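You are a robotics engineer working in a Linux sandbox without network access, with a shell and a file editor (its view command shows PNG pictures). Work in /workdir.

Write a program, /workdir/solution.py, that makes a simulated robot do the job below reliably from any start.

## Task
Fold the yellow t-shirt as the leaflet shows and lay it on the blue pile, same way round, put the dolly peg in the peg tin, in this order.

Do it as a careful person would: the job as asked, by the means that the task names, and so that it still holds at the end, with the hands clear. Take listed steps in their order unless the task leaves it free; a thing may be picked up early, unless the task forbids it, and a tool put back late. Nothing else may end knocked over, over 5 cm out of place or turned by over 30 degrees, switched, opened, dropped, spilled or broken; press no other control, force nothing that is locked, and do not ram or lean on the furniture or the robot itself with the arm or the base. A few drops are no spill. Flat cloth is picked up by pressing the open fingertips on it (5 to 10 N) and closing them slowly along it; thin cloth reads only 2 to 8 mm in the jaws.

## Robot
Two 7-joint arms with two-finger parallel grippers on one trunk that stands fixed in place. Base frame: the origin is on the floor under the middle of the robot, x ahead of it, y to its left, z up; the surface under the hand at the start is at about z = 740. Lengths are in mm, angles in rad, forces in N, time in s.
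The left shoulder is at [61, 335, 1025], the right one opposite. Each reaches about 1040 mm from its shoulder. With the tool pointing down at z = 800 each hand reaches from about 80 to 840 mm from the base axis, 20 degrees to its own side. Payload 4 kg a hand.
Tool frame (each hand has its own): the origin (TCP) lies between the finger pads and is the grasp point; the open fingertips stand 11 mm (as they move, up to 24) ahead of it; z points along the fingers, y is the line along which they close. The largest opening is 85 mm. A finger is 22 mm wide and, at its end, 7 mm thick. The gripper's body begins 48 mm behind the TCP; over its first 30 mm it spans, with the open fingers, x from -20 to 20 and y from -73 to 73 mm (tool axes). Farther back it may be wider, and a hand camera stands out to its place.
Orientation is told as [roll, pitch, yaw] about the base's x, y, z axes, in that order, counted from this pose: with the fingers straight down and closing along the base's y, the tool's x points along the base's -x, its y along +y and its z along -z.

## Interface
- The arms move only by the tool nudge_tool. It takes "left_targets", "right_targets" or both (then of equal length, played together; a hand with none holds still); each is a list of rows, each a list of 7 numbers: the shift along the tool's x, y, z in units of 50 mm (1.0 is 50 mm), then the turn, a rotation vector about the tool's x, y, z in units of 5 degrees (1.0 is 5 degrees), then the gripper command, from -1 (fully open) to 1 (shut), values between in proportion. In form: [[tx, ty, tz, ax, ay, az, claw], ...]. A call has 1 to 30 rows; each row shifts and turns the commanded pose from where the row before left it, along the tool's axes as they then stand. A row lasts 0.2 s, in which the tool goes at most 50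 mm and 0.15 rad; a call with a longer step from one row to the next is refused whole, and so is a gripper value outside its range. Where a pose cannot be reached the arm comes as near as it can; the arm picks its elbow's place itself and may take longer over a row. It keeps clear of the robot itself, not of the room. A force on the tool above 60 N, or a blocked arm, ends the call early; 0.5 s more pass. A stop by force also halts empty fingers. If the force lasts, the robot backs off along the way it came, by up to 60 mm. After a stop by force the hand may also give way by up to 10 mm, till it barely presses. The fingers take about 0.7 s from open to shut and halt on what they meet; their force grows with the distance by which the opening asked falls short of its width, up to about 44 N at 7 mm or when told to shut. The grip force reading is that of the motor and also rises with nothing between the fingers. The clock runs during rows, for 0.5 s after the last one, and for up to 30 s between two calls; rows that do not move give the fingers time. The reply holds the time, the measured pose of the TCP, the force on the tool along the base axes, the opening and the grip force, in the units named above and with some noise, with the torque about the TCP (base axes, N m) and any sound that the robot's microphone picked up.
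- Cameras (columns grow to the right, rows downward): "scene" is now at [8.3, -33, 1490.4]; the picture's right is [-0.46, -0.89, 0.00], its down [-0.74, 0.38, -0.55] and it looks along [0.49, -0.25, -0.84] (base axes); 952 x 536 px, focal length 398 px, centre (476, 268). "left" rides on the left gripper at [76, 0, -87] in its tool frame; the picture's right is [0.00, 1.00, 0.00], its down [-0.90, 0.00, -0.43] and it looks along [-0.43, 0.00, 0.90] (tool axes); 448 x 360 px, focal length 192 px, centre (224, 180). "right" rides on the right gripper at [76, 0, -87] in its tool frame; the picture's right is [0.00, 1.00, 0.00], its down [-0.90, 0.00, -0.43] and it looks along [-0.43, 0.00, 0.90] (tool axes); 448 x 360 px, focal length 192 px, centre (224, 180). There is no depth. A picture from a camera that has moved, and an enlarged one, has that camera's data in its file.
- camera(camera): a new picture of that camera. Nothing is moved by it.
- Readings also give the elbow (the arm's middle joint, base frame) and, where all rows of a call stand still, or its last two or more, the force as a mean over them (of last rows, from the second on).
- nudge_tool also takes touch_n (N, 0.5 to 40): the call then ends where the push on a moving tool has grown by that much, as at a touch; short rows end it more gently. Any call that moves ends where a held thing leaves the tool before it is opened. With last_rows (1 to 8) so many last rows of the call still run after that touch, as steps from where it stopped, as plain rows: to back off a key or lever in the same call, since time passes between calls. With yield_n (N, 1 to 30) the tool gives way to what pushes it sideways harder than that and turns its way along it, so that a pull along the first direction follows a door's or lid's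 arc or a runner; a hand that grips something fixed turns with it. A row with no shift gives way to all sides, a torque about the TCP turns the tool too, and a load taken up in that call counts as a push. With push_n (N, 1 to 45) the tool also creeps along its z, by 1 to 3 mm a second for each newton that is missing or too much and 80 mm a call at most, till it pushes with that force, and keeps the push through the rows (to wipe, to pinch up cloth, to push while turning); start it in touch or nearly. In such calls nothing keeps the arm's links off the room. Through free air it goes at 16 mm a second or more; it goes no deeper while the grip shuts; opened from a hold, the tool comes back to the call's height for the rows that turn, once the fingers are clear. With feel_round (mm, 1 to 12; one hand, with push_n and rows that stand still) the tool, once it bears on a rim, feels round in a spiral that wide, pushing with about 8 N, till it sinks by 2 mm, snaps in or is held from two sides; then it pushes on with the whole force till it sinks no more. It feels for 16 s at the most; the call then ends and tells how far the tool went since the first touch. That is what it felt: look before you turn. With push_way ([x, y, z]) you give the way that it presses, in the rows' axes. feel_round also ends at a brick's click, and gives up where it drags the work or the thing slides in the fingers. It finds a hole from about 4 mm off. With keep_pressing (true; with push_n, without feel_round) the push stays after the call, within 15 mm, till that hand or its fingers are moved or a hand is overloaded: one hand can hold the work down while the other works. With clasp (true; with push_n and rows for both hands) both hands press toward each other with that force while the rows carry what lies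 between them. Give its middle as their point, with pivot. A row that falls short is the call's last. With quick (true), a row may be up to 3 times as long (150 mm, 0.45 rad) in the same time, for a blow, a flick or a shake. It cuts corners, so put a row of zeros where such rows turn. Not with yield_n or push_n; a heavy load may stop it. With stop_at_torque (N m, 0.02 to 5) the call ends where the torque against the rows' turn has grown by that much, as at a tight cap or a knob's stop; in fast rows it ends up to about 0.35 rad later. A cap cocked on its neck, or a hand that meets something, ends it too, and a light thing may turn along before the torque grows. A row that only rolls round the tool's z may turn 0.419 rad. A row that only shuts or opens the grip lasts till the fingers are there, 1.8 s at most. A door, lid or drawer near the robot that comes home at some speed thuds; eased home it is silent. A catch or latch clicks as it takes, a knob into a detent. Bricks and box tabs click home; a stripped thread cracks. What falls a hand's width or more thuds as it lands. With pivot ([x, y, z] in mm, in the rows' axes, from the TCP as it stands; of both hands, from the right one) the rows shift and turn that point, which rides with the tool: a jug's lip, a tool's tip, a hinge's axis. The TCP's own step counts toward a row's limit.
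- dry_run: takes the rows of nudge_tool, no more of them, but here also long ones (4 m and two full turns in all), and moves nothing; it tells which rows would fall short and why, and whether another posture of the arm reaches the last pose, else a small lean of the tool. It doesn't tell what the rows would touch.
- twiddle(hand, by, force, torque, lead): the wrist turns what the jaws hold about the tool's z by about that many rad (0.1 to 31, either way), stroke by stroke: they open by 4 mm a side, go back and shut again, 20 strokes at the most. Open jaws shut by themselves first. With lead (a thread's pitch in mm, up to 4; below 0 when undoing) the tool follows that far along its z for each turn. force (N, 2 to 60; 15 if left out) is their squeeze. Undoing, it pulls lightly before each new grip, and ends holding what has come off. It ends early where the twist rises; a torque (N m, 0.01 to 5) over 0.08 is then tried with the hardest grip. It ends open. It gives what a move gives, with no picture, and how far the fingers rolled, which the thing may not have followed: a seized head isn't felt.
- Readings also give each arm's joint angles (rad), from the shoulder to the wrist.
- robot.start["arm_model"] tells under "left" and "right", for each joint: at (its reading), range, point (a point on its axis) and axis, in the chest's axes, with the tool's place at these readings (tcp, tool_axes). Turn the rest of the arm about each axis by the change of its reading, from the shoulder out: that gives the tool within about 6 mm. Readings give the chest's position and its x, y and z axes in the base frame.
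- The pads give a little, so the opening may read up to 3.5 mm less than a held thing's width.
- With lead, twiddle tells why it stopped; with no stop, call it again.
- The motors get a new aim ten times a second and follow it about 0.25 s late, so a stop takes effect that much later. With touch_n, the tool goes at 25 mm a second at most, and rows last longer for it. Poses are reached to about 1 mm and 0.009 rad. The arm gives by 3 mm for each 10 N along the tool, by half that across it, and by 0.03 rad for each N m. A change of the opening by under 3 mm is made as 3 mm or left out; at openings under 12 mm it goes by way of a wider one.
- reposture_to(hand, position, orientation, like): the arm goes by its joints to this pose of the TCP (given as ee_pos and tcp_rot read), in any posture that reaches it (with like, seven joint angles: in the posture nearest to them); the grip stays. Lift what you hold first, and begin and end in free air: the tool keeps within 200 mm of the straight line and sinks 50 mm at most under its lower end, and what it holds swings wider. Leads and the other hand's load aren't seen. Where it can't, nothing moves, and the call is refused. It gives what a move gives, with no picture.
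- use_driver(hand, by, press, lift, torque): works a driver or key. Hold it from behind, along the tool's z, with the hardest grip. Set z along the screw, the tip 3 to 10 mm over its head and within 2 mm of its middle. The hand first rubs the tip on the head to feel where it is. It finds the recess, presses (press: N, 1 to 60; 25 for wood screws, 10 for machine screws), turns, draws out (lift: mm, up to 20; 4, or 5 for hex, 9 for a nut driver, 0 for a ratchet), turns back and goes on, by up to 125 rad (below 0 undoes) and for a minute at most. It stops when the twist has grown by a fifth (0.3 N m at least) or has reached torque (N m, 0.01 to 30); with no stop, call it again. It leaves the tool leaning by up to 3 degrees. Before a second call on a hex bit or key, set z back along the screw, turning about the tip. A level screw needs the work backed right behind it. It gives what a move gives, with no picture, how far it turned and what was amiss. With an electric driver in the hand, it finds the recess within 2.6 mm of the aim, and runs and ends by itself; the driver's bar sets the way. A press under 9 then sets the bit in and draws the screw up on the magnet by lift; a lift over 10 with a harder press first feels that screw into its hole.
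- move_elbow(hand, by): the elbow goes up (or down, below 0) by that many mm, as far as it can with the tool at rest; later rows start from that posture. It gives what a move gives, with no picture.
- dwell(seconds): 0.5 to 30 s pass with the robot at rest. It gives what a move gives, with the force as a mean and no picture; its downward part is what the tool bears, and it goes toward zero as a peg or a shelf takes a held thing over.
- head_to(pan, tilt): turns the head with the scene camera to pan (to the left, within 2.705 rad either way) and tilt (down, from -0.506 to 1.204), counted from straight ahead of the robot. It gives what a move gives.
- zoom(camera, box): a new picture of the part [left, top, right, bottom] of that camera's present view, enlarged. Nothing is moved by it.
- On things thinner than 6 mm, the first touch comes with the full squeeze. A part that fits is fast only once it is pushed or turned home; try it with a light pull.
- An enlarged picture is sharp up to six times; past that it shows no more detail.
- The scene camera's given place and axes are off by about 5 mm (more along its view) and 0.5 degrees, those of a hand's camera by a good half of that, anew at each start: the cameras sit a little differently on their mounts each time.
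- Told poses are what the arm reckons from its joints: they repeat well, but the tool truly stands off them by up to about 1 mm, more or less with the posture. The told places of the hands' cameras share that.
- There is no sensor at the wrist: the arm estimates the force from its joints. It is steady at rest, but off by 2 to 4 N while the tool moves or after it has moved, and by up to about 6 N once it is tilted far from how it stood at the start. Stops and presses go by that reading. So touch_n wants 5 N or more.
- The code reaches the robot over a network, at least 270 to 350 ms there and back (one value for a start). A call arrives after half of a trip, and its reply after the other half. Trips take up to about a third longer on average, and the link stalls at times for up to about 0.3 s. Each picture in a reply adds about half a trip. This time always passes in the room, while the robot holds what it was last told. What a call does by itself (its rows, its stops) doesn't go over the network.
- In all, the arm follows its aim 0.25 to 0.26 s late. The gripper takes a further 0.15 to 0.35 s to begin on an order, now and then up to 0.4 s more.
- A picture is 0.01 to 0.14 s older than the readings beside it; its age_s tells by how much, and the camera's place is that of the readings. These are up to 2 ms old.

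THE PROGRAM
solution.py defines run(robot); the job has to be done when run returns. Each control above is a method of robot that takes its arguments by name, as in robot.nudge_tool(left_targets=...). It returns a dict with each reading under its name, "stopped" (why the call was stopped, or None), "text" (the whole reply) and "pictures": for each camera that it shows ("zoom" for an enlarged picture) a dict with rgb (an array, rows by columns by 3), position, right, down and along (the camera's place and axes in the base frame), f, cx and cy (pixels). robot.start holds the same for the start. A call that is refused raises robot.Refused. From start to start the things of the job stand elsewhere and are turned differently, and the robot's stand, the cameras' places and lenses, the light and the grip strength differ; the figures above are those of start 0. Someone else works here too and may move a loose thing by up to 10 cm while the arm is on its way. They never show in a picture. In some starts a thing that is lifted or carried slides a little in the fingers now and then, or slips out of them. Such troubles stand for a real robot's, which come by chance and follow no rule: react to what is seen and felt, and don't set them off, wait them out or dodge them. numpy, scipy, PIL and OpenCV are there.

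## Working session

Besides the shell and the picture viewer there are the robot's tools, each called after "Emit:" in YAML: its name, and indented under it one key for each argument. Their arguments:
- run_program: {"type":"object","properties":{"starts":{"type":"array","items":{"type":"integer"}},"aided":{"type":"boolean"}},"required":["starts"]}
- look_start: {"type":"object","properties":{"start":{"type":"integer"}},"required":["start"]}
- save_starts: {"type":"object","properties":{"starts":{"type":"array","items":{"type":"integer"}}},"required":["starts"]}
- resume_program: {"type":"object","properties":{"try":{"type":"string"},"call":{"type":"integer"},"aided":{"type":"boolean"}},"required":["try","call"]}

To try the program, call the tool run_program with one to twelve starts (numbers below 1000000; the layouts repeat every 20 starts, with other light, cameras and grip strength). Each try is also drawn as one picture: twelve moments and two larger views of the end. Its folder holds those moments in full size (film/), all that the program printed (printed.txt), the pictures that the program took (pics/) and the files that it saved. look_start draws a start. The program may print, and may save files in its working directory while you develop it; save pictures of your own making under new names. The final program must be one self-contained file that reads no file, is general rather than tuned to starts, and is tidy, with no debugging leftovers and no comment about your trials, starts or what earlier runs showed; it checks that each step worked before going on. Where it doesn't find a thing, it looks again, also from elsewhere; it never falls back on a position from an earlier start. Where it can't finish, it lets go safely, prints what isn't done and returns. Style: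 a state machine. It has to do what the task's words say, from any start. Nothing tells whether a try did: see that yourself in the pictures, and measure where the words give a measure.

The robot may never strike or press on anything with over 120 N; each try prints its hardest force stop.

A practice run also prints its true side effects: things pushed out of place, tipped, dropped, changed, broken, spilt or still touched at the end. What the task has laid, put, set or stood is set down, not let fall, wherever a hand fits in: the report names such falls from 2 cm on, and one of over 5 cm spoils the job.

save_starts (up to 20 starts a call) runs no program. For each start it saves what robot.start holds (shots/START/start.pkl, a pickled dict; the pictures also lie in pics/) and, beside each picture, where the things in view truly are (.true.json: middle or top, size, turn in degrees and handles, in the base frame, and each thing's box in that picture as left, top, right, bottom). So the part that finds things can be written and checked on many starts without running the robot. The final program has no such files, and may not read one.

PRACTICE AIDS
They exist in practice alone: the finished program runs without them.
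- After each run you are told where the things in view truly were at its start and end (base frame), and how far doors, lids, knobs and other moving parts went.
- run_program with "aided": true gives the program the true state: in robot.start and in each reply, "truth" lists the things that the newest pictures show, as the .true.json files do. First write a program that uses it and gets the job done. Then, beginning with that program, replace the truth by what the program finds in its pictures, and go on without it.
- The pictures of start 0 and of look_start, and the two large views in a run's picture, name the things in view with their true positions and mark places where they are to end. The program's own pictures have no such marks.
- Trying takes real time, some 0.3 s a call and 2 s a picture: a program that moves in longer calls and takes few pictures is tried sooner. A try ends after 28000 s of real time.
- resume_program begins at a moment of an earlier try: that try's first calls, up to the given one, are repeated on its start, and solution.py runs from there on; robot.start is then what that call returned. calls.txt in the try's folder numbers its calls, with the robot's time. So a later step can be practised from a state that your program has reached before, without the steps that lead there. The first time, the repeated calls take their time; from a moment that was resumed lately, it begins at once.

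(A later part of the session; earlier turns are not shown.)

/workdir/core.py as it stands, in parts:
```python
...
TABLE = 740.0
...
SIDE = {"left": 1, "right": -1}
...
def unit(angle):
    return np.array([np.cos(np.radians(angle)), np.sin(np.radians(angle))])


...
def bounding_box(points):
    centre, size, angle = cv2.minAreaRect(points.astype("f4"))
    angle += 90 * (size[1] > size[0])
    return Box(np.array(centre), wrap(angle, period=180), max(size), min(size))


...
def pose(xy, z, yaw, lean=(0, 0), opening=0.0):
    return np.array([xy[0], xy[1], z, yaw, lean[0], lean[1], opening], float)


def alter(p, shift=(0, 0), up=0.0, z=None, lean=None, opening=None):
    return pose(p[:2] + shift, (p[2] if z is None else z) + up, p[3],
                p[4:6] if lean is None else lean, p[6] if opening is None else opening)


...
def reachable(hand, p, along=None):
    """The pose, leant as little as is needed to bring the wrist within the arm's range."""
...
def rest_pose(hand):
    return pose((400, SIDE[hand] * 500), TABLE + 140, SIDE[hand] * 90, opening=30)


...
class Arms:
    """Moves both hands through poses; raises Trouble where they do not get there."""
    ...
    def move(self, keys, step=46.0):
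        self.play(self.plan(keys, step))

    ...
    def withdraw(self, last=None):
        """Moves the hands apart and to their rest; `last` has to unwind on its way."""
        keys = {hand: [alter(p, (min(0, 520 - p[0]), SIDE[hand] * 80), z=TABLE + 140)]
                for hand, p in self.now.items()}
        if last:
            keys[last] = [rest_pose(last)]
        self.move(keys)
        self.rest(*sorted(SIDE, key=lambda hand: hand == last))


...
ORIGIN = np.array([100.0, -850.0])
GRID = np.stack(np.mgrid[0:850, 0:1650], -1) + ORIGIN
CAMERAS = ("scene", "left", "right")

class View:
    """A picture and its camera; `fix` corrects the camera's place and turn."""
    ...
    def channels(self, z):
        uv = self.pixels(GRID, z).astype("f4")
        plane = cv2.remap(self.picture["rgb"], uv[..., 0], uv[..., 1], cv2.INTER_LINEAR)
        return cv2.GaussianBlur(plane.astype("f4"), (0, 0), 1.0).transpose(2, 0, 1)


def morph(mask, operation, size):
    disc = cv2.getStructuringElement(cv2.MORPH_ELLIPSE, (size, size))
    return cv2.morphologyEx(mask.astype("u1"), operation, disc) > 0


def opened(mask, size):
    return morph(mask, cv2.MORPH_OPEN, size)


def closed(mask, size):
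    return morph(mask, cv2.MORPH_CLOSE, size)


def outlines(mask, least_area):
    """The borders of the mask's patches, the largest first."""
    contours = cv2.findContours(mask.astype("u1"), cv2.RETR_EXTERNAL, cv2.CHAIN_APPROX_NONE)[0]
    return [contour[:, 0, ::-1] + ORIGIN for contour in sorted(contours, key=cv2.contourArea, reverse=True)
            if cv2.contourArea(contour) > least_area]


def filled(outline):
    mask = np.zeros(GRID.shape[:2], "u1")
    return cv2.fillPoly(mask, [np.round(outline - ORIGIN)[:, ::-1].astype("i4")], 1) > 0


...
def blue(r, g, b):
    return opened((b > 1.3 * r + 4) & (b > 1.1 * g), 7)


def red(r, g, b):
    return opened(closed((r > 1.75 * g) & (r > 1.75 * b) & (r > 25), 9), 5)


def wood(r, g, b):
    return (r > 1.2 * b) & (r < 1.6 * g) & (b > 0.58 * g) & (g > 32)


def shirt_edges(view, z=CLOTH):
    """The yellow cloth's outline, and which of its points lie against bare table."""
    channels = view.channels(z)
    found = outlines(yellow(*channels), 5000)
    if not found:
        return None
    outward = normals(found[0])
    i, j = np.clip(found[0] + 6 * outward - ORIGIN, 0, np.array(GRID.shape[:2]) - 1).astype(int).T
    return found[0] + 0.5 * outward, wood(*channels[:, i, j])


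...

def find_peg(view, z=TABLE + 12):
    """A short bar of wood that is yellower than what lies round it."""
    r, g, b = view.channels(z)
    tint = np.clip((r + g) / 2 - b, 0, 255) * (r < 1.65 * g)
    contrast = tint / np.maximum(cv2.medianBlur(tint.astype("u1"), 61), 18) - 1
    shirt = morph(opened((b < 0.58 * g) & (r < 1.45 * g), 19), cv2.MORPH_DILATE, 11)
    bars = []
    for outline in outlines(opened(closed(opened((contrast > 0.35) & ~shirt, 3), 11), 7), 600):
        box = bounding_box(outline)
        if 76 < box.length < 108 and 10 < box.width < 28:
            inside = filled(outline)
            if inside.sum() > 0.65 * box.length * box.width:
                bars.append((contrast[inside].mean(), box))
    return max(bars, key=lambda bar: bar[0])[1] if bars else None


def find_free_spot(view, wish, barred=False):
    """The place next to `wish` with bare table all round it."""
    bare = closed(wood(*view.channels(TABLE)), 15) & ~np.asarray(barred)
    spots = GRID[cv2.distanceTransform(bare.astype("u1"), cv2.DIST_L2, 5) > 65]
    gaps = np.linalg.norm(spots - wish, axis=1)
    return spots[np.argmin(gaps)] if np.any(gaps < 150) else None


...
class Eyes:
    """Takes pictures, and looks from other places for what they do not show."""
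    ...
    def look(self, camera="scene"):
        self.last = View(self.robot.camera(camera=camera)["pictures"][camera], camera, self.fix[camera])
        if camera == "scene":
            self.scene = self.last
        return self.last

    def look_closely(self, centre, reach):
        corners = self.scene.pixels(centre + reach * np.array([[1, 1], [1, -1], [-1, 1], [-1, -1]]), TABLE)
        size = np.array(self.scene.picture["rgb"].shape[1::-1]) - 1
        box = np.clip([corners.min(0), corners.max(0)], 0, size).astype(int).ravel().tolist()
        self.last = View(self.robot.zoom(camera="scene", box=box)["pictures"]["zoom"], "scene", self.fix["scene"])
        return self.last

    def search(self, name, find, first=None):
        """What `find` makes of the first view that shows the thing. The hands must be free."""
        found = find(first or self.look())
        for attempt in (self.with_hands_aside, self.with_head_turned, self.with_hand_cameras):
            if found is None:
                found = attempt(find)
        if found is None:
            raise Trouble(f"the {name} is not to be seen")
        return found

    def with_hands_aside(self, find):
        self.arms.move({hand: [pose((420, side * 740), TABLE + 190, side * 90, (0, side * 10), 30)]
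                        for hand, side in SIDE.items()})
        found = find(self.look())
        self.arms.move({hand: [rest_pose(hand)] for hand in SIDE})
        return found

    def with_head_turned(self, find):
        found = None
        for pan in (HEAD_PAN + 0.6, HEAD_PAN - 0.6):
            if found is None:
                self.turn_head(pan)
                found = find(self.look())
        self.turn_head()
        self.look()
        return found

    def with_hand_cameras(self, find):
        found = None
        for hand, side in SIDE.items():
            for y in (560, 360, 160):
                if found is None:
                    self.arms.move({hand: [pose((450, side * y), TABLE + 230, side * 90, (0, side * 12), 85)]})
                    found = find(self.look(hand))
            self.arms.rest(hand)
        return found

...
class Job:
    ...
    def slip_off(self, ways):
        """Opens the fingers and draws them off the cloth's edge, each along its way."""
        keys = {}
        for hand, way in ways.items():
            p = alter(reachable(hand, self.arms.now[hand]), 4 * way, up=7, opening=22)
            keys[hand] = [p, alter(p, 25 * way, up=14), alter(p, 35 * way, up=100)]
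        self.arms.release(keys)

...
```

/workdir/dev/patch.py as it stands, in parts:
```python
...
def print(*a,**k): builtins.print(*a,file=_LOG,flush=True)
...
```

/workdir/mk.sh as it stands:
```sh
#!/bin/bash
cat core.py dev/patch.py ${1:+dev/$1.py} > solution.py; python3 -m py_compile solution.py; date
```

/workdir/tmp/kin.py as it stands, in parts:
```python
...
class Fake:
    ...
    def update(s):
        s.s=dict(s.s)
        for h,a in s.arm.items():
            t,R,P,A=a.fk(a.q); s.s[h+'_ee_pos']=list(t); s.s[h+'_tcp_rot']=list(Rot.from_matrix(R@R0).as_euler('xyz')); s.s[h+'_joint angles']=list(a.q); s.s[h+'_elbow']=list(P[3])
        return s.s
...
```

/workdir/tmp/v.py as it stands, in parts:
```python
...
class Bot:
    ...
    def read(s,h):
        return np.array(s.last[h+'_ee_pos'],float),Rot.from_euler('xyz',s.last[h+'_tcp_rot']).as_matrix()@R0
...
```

View /workdir/tmp/a.png

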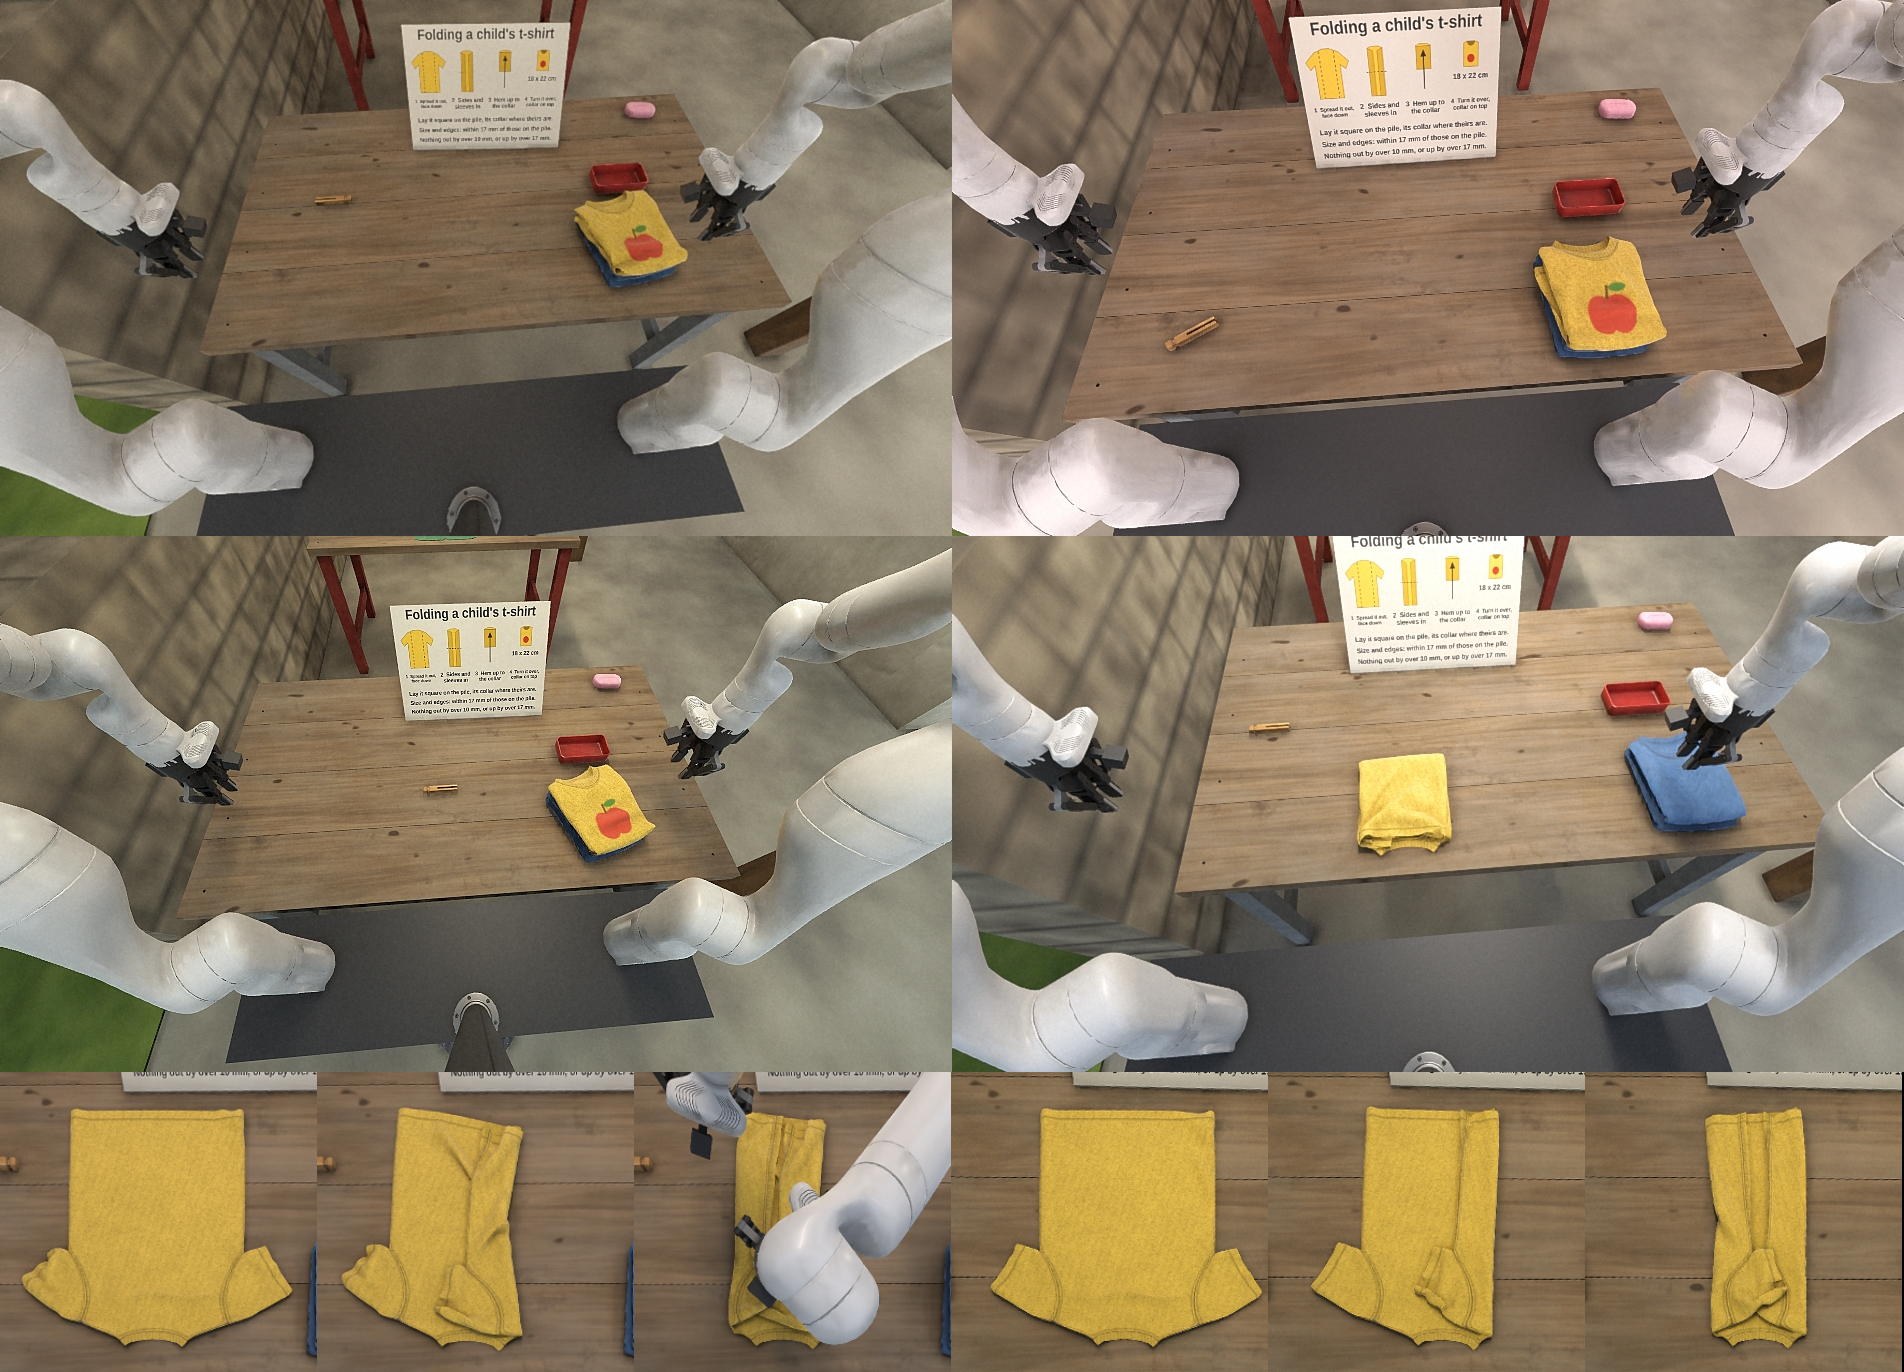

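```bash
cd /workdir && cat > tmp/pegset.py <<'EOF'
# all pictures with the peg's true place
import sys,glob,re,json,pickle,runpy,numpy as np,cv2,os
from multiprocessing import Pool
G=runpy.run_path('/workdir/core.py'); View=G['View']
def load(f):
    p=json.load(open(f[:-4]+'.json')); p['rgb']=cv2.imread(f)[:,:,::-1].copy(); return p
def items(runs):
    out=[]
    for run in runs:
        for d in sorted(glob.glob(f'/workdir/runs/{run}_start*')):
            k=int(d.split('start')[1]); T=json.load(open(f'/workdir/shots/{k%20}/pics/000_scene.true.json'))['things']
            P=[t['centre'] for t in T if t['name']=='dolly peg']+[eval(x)['centre'] for x in re.findall(r"TRUTH (\{'name': 'dolly.*)",open(d+'/log.txt').read())]
            calls=open(d+'/calls.txt').read().split('\n'); P=np.unique(np.array(P),axis=0)
            for c in calls:
                m=re.match(r'\s*(\d+)\D.*camera',c)
                if m: out+=[(f,P) for f in glob.glob(d+'/pics/%03d_*.png'%int(m.group(1)))]
    return out
EOF
head -12 runs/013_start55/calls.txt | cut -c1-120; ls runs/013_start55/pics | head -30 | tr '\n' ' '; awk '/STATE FOLD_RIGHT/{f=1} /STATE FOLD_LEFT/{f=0} f' runs/013_start46/log.txt | grep -v TRUTH | head -22 | cut -c1-170
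```

```text
1 1.4 s head_to
2 5.4 s reposture_to
3 8.4 s reposture_to
4 8.8 s camera
5 10.0 s camera
6 10.8 s camera
7 15.1 s nudge_tool
8 15.5 s camera
9 16.1 s camera
10 16.6 s camera
11 19.2 s nudge_tool
12 22.7 s nudge_tool
000_left.json 000_left.png 000_right.json 000_right.png 000_scene.json 000_scene.png 005_scene.json 005_scene.png 006_scene.json 006_scene.png 007_scene.json 007_scene.png 009_left.json 009_left.png 010_right.json 010_right.png 012_scene.json 012_scene.png 025_zoom.json 025_zoom.png 026_zoom.json 026_zoom.png 029_scene.json 029_scene.png 040_zoom.json 040_zoom.png 041_zoom.json 041_zoom.png 044_scene.json 044_scene.png STATE FOLD_RIGHT t=81
SHAPE a -0.3 mid 103 w 328 len 442 area 152 | L 211 163 R 221 162
fold_side<fold_right t=86.5 real=391 
    l [342.3  84.7 830.  119.3 -12.2  21.8  33. ] tip[341.1  85.3 830.6] F[-0.3, 0.4, 0.1] w33.2 g0.1 j[0.05, 0.38, -0.59, 2.44, -0.65, -0.01, 1.15] 
    r [665.7 -48.5 830.   -0.3  -8.    0.   33. ] tip[664.9 -49.1 829.2] F[-0.6, 1.4, -1.1] w32.8 g0.1 j[0.27, 0.97, -0.46, 1.03, 0.51, 1.12, 2.4]
fold_side<fold_right t=90.0 real=402 
    l [ 341.1 -115.3  747.6  119.3  -12.2   21.8   33. ] tip[ 341.8 -116.1  748.2] F[-0.4, 0.6, -0.1] w33.2 g0.1 j[0.84, 0.73, -0.22, 2.06, -0.91, -0.13, 1.02] 
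    r [665.7 -48.5 744.5  -0.3  -8.    0.   33. ] tip[665.7 -47.7 744.3] F[-0.9, 2.1, -1.5] w32.8 g0.0 j[0.28, 1.08, -0.43, 1.09, 0.55, 0.96, 2.36]
pinch<fold_side<fold_right t=94.3 real=433 
    l [ 341.1 -115.3  747.6  119.3  -12.2   21.8    0. ] tip[ 344.3 -118.4  746.5] F[0.3, -0.2, 6.7] w2.7 g27.6 j[0.82, 0.74, -0.22, 2.06, -0.9, -0.14, 1.02] 
    r [665.7 -48.5 744.5  -0.3  -8.    0.    0. ] tip[668.5 -44.8 744.1] F[-1.2, 4.1, 7.1] w2.7 g24.4 j[0.28, 1.08, -0.43, 1.1, 0.55, 0.93, 2.35]
carry<fold_side<fold_right t=98.4 real=468 
    l [342.4 113.5 752.  240.  -19.9   2.3   0. ] tip[340.6 113.7 749.5] F[-1.1, -0.1, 3.3] w2.7 g27.3 j[0.49, 0.66, -0.52, 2.44, -1.3, -0.57, -0.6] 
    r [666.1  33.  752.   -0.3 -20.6  26.8   0. ] tip[665.2  29.9 749.4] F[-2.0, 0.7, 5.0] w2.7 g23.7 j[0.76, 1.35, -0.16, 0.53, 0.75, 1.43, 2.15]
release<slip_off<fold_side t=100.8 real=483 
    l [308.6 133.  859.  240.  -19.9   2.3  22. ] tip[308.3 133.7 857.9] F[-0.2, -0.9, -1.6] w22.1 g0.1 j[0.12, 0.29, -0.96, 2.42, -2.09, -0.6, 0.15] 
    r [666.4  72.  859.   -0.3 -25.3  21.5  22. ] tip[666.8  72.1 854.1] F[0.0, 1.5, -2.3] w21.6 g0.1 j[0.8, 1.19, -0.18, 0.54, 0.74, 1.45, 2.17]
withdraw<fold_side<fold_right t=105.1 real=489 
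    l [308.6 213.  880.  240.  -15.6  -1.1  22. ] tip[309.5 212.5 879.4] F[-0.3, 1.0, 0.0] w22.1 g0.1 j[-0.54, 0.11, -1.24, 2.43, -2.57, -0.54, 0.93] 
    r [ 400. -500.  880.  -90.    0.    0.   30.] tip[ 400.2 -500.9  881.9] F[-0.9, 2.0, -0.7] w30.9 g0.0 j[-0.51, 0.35, -0.06, 1.93, 0.03, 0.86, 2.01]
SHAPE a -6.4 mid 201 w 225 len 431 area 103 | L 211 167 R 100 65
```

```bash
cd /workdir && cat > tmp/pegset.py <<'EOF'
import sys,glob,re,json,pickle,runpy,numpy as np,cv2,os
from multiprocessing import Pool
cv2.setNumThreads(1)
G=runpy.run_path('/workdir/core.py'); globals().update({k:v for k,v in G.items() if k[0]!='_'})
def load(f):
    p=json.load(open(f[:-4]+'.json')); p['rgb']=cv2.imread(f)[:,:,::-1].copy(); return p
def items(runs):
    out=[]
    for run in runs:
        for d in sorted(glob.glob(f'/workdir/runs/{run}_start*')):
            k=int(d.split('start')[1]); T=json.load(open(f'/workdir/shots/{k%20}/pics/000_scene.true.json'))['things']
            P=[t['centre'] for t in T if t['name']=='dolly peg']+[eval(x)['centre'] for x in re.findall(r"TRUTH (\{'name': 'dolly.*)",open(d+'/log.txt').read())]
            P=np.unique(np.array(P),axis=0)
            out+=[(f,P) for f in sorted(glob.glob(d+'/pics/*.png')) if 'zoom' not in f]
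    return out
def cands(a):
    f,P=a; view=View(load(f),'x'); r,g,b=view.channels(TABLE+12)
    warmth=np.clip(r-b,0,255)*(r<1.65*g); ground=cv2.medianBlur(warmth.astype('u1'),61)
    level=np.median(warmth[wood(r,g,b)])
    contrast=warmth/np.maximum(ground,.8*level)-1
    shirt=morph(opened((b<0.58*g)&(r<1.45*g),19),cv2.MORPH_DILATE,11); out=[]
    for o in outlines(opened(closed(opened((contrast>.33)&~shirt,3),11),7),500):
        box=bounding_box(o)
        if 60<box.length<125 and box.width<36:
            ins=filled(o); ring=morph(ins,cv2.MORPH_DILATE,41)&~morph(ins,cv2.MORPH_DILATE,15)
            d=np.linalg.norm(P[:,:2]-box.centre,axis=1); i=np.argmin(d)
            out.append((d[i]<25,P[i,2]>750,box.length,box.width,ins.sum()/box.length/box.width,contrast[ins].mean(),np.mean((wood(r,g,b)|red(r,g,b))[ring]),np.median((b/np.maximum(g,1))[ins]),*box.centre))
    return f,out
if __name__=='__main__':
    with Pool(os.cpu_count()) as p: R=p.map(cands,items(sys.argv[1:]),4)
    pickle.dump(R,open('/workdir/tmp/cands.pkl','wb'))
    np.set_printoptions(precision=2,suppress=True,linewidth=150)
    for cam in('scene','left','right'):
      for tin in(0,1):
        A=np.array([c for f,o in R if cam in f for c in o if c[0] and c[1]==tin],float)
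        if len(A): print(cam,'tin' if tin else 'table',len(A)); print(np.percentile(A[:,2:8],[0,3,50,97,100],axis=0))
    B=[(f[14:],np.array(c[2:])) for f,o in R for c in o if not c[0]]; print('false',len(B))
    for f,c in sorted(B,key=lambda x:-x[1][3]*x[1][4])[:14]: print(f,c)
EOF
time python3 tmp/pegset.py 013
```

```text
scene table 275
[[ 65.    16.     0.72   0.39   0.67   0.62]
 [ 77.13  16.84   0.78   0.47   0.95   0.62]
 [ 92.17  21.     0.88   0.59   1.     0.68]
 [100.5   27.94   0.94   0.9    1.     0.72]
 [100.98  30.     0.96   0.95   1.     0.73]]
scene tin 24
[[ 90.    17.     0.74   0.63   0.99   0.65]
 [ 90.    17.     0.76   0.64   0.99   0.65]
 [ 93.    24.5    0.89   1.04   1.     0.7 ]
 [100.84  28.     0.95   1.23   1.     0.75]
 [106.    28.     0.95   1.23   1.     0.75]]
left table 46
[[ 63.67  15.9    0.72   0.43   0.58   0.6 ]
 [ 85.    16.     0.77   0.52   0.62   0.61]
 [ 93.81  18.32   0.91   0.76   1.     0.68]
 [102.29  23.42   1.     1.29   1.     0.75]
 [111.19  24.44   1.     1.29   1.     0.76]]
right table 10
[[63.47 16.    0.73  0.44  0.48  0.62]
 [70.63 16.27  0.74  0.48  0.48  0.62]
 [95.47 18.5   0.95  0.96  0.96  0.7 ]
 [96.73 33.05  1.01  1.6   1.    0.75]
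 [97.   33.92  1.02  1.65  1.    0.75]]
false 94
013_start46/pics/033_right.png [  75.66   20.79    0.65    1.41    0.82    0.79  613.73 -285.99]
013_start46/pics/033_right.png [ 100.     30.      0.65    1.71    0.52    0.79  673.   -432.  ]
013_start55/pics/010_right.png [  90.     28.      0.7     1.19    0.63    0.71  666.   -399.  ]
013_start52/pics/010_right.png [  95.     29.      0.67    1.16    0.6     0.79  636.5  -506.5 ]
013_start52/pics/106_right.png [  98.49   28.7     0.57    1.11    0.62    0.77  699.41 -512.29]
013_start46/pics/033_right.png [  71.45   29.4     0.64    1.48    0.47    0.8   874.   -572.  ]
013_start42/pics/011_left.png [ 68.75  32.39   0.58   1.75   0.37   0.59 228.89 -52.63]
013_start52/pics/117_right.png [ 118.37   18.67    0.65    0.83    0.74    0.78  516.39 -313.73]
013_start52/pics/010_right.png [  75.16   30.5     0.6     1.07    0.57    1.05  837.64 -625.15]
013_start52/pics/128_right.png [ 119.35   19.03    0.66    0.81    0.74    0.77  514.87 -314.19]
013_start52/pics/106_right.png [  65.38   29.36    0.59    1.04    0.57    0.8   238.96 -558.95]
013_start52/pics/104_right.png [  97.     15.95    0.64    0.8     0.73    0.77  517.62 -305.4 ]
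013_start46/pics/079_scene.png [ 83.86  15.86   0.71   1.23   0.46   0.59 384.   189.49]
013_start52/pics/106_right.png [  66.47   29.7     0.57    0.97    0.58    0.78  841.   -478.  ]
real	0m34.906s
user	1m4.198s
sys	0m4.187s
```

```bash
cd /workdir && python3 - <<'EOF'
s=open('core.py').read()
a=s.index('def find_peg('); b=s.index('def find_free_spot')
s=s[:a]+'''def peg_candidates(view):
    """Short bars of wood that are warmer in colour than what lies round them, each with its likeness to the peg."""
    r, g, b = view.channels(TABLE + 12)
    table = wood(r, g, b)
    if not table.any():
        return []
    warmth = np.clip(r - b, 0, 255) * (r < 1.65 * g)
    contrast = warmth / np.maximum(cv2.medianBlur(warmth.astype("u1"), 61), 0.8 * np.median(warmth[table])) - 1
    shirt = morph(opened((b < 0.58 * g) & (r < 1.45 * g), 19), cv2.MORPH_DILATE, 11)
    ground = table | shirt | red(r, g, b) | blue(r, g, b)
    bars = []
    for least in (0.2, 0.33, 0.5):
        for outline in outlines(opened(closed(opened((contrast > least) & ~shirt, 3), 11), 7), 600):
            box = bounding_box(outline)
            if 72 < box.length < 112 and 10 < box.width < 32:
                inside = filled(outline)
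                around = morph(inside, cv2.MORPH_DILATE, 31) & ~inside
                size = np.exp(-((box.length - 93) / 22) ** 2 - ((box.width - 18) / 16) ** 2)
                solid = inside.sum() / (box.length * box.width)
                bars.append((min(contrast[inside].mean(), 0.7) * size * solid ** 2 * ground[around].mean() ** 2, box))
    return bars


def find_peg(view, plausible=lambda centre: True):
    bars = [bar for bar in peg_candidates(view) if bar[0] > 0.17 and plausible(bar[1].centre)]
    return max(bars, key=lambda bar: bar[0])[1] if bars else None


'''+s[b:]
open('core.py','w').write(s)
s=open('tmp/pegset.py').read(); a=s.index('def cands')
s=s[:a]+'''def cands(a):
    f,P=a; C=peg_candidates(View(load(f),'x')); T=[c for c in C if np.linalg.norm(P[:,:2]-c[1].centre,axis=1).min()<25]
    return f[14:],max([c[0] for c in T],default=0),max([(c[0],*c[1].centre) for c in C if not any(c is t for t in T)],default=(0,))
if __name__=='__main__':
    with Pool(os.cpu_count()) as p: R=p.map(cands,items(sys.argv[1:]),4)
    np.set_printoptions(precision=2,suppress=True,linewidth=150)
    for cam in('scene','left','right'):
        A=np.array([t for f,t,_ in R if cam in f and t]); print(cam,len(A),np.percentile(A,[0,1,3,10,50,100]))
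    print([(f,round(t,2)) for f,t,_ in sorted(R,key=lambda r:r[1]) if 0<t<.24][:20])
    for f,t,c in sorted(R,key=lambda r:-r[2][0])[:8]: print(f,round(t,2),np.array(c))
'''
open('tmp/pegset.py','w').write(s)
EOF
time python3 tmp/pegset.py 013 012
```

```text
scene 321 [0.06 0.19 0.24 0.31 0.42 0.6 ]
left 81 [0.05 0.13 0.19 0.34 0.55 0.69]
right 8 [0.17 0.17 0.18 0.2  0.54 0.72]
[('013_start55/pics/009_left.png', np.float64(0.05)), ('013_start42/pics/095_scene.png', np.float64(0.06)), ('013_start51/pics/095_scene.png', np.float64(0.09)), ('013_start45/pics/098_scene.png', np.float64(0.09)), ('013_start44/pics/032_left.png', np.float64(0.15)), ('013_start42/pics/130_right.png', np.float64(0.17)), ('012_start23/pics/008_left.png', np.float64(0.18)), ('013_start55/pics/109_scene.png', np.float64(0.19)), ('013_start55/pics/116_scene.png', np.float64(0.2)), ('013_start55/pics/117_scene.png', np.float64(0.2)), ('013_start55/pics/111_scene.png', np.float64(0.2)), ('013_start55/pics/118_scene.png', np.float64(0.21)), ('013_start44/pics/131_right.png', np.float64(0.21)), ('013_start40/pics/032_left.png', np.float64(0.21)), ('013_start43/pics/126_scene.png', np.float64(0.22)), ('013_start55/pics/114_scene.png', np.float64(0.23))]
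013_start46/pics/033_right.png 0 [   0.19  613.75 -286.92]
013_start52/pics/104_right.png 0 [   0.17  517.42 -305.42]
013_start51/pics/033_right.png 0 [   0.15  822.   -462.5 ]
013_start52/pics/117_right.png 0 [   0.14  516.04 -309.28]
013_start55/pics/010_right.png 0 [   0.13  666.   -399.  ]
013_start40/pics/033_right.png 0 [   0.12  767.   -544.  ]
013_start45/pics/033_right.png 0 [   0.12  548.37 -506.23]
013_start46/pics/079_scene.png 0.39 [  0.1  384.19 190.13]
real	0m46.389s
user	1m26.873s
sys	0m4.952s
```

```bash
cd /workdir && sed -i 's/0.8 \* np.median(warmth\[table\])/0.9 * np.median(warmth[table])/; s/bar\[0\] > 0.17/bar[0] > 0.12/' core.py && python3 - <<'EOF'
import sys; sys.path.insert(0,'tmp'); sys.argv=['x']
from pegset import *
A=[]
for f in ('013_start42/pics/130_right.png','013_start44/pics/131_right.png','012_start23/pics/008_left.png','013_start55/pics/109_scene.png','013_start43/pics/126_scene.png','013_start55/pics/118_scene.png','013_start51/pics/110_scene.png','013_start52/pics/088_scene.png'):
    v=View(load('runs/'+f),'x'); s,b=max(peg_candidates(v),key=lambda c:c[0]); im=np.ascontiguousarray(v.channels(752).transpose(1,2,0).astype('u1'))
    q=np.array([b.centre+u*b.length/2*unit(b.angle)+w*b.width/2*unit(b.angle+90) for u,w in((1,1),(1,-1),(-1,-1),(-1,1))]); cv2.polylines(im,[np.round(q-ORIGIN)[:,::-1].astype('i4')],True,(0,255,255),1)
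    i,j=(b.centre-ORIGIN).astype(int); A.append(cv2.resize(im[i-70:i+70,j-70:j+70],(230,230))); print(f,round(s,2),b.centre.round(),round(b.length),round(b.width))
cv2.imwrite('tmp/a.png',np.hstack(A)[...,::-1])
EOF
```

```text
013_start42/pics/130_right.png 0.17 [449.  19.] 94 18
013_start44/pics/131_right.png 0.22 [456.  -0.] 95 18
012_start23/pics/008_left.png 0.2 [385. 359.] 94 20
013_start55/pics/109_scene.png 0.19 [480.  56.] 87 19
013_start43/pics/126_scene.png 0.45 [ 668. -518.] 93 21
013_start55/pics/118_scene.png 0.21 [480.  54.] 89 19
013_start51/pics/110_scene.png 0.39 [658. 314.] 91 19
013_start52/pics/088_scene.png 0.34 [319. 409.] 91 21
```

View /workdir/tmp/a.png

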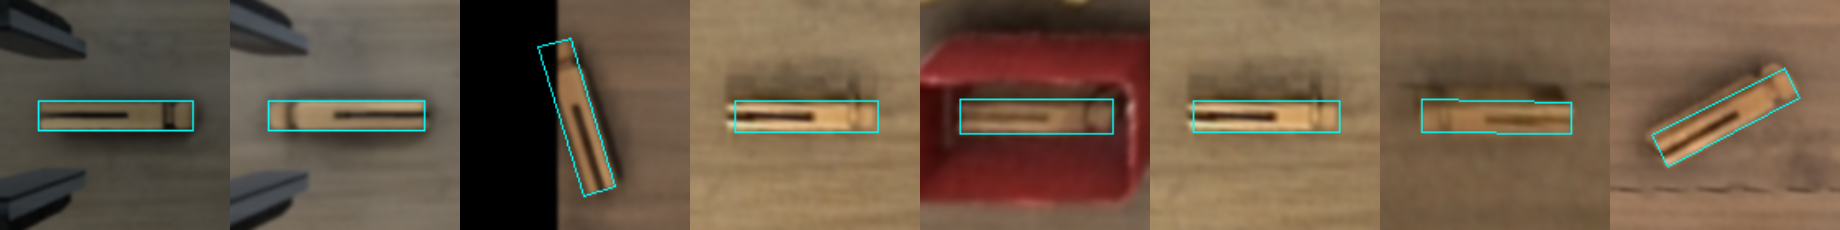

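```bash
cd /workdir && python3 - <<'EOF'
s=open('core.py').read()
def rep(a,b):
    global s
    assert s.count(a)>=1,a
    s=s.replace(a,b)
rep('''    return (r > 1.2 * b) & (r < 1.6 * g) & (b > 0.58 * g) & (g > 32)
''','''    """Bare table: about as warm in colour as most of what is in the middle of the work area."""
    plain = (g > 25) & (r < 1.6 * g) & (b > 0.58 * g) & (b < 1.15 * g)
    warmth = r / np.maximum(b, 1)
    sample = warmth[plain & WORK_AREA]
    return plain & (warmth > np.median(sample) / 1.22) if sample.size else plain
''')
rep('''CAMERAS = (''','''WORK_AREA = (abs(GRID[..., 0] - 480) < 200) & (abs(GRID[..., 1] + 100) < 600)
CAMERAS = (''')
rep("wood(*channels[:, i, j])","wood(*channels)[i, j]")
a=s.index('    def with_hands_aside'); b=s.index('    def with_head_turned')
s=s[:a]+'''    def with_hands_raised(self, find):
        self.arms.move({hand: [alter(rest_pose(hand), up=170)] for hand in SIDE})
        found = find(self.look())
        self.arms.move({hand: [rest_pose(hand)] for hand in SIDE})
        return found

'''+s[b:]
rep('with_hands_aside','with_hands_raised')
rep('''            for y in (560, 360, 160):
                if found is None:
                    self.arms.move({hand: [pose((450, side * y), TABLE + 230, side * 90, (0, side * 12), 85)]})
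''','''            for y in (500, 330, 160):
                if found is None:
                    self.arms.move({hand: [pose((450, side * y), TABLE + 230, side * 90, opening=85)]})
''')
rep('''        keys = {hand: [alter(p, (min(0, 520 - p[0]), SIDE[hand] * 80), z=TABLE + 140)]
                for hand, p in self.now.items()}
''','''        keys = {}
        for hand, p in self.now.items():
            outward = SIDE[hand] * np.clip(SIDE[hand] * (rest_pose(hand)[1] - p[1]), 0, 80)
            keys[hand] = [alter(p, (min(0, 520 - p[0]), outward), z=TABLE + 140)]
''')
open('core.py','w').write(s)
EOF
sed -i 's/with_hands_aside/with_hands_raised/' dev/patch.py; awk '$2>93 && $2<107' runs/013_start46/calls.txt
cat > dev/r1.py <<'EOF'
def run(robot):
    a=Arms(robot); e=Eyes(robot,a)
    a.now={'left':np.array([342.4,113.5,752.,240.,-19.9,2.3,0]),'right':np.array([666.1,33,752,-.3,-20.6,26.8,0])}
    def snap():
        e.look(); e.look_closely(np.array([560.,60]),200); e.look('right'); print(a.reading['right_ft_force'],a.reading['right_width'])
    snap(); keys={}
    for hand,way in {'left':unit(150),'right':unit(89.7)}.items():
        p=alter(reachable(hand,a.now[hand]),4*way,up=7,opening=22); keys[hand]=[p,alter(p,25*way,up=14),alter(p,35*way,up=100)]
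    a.move(keys); snap()
    a.move({'right':[(a.now['right']+rest_pose('right'))/2]}); snap()
EOF
./mk.sh r1
```

```text
43 94.3 s nudge_tool
44 98.4 s nudge_tool
45 100.8 s nudge_tool
46 105.1 s nudge_tool
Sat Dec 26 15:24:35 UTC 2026
```

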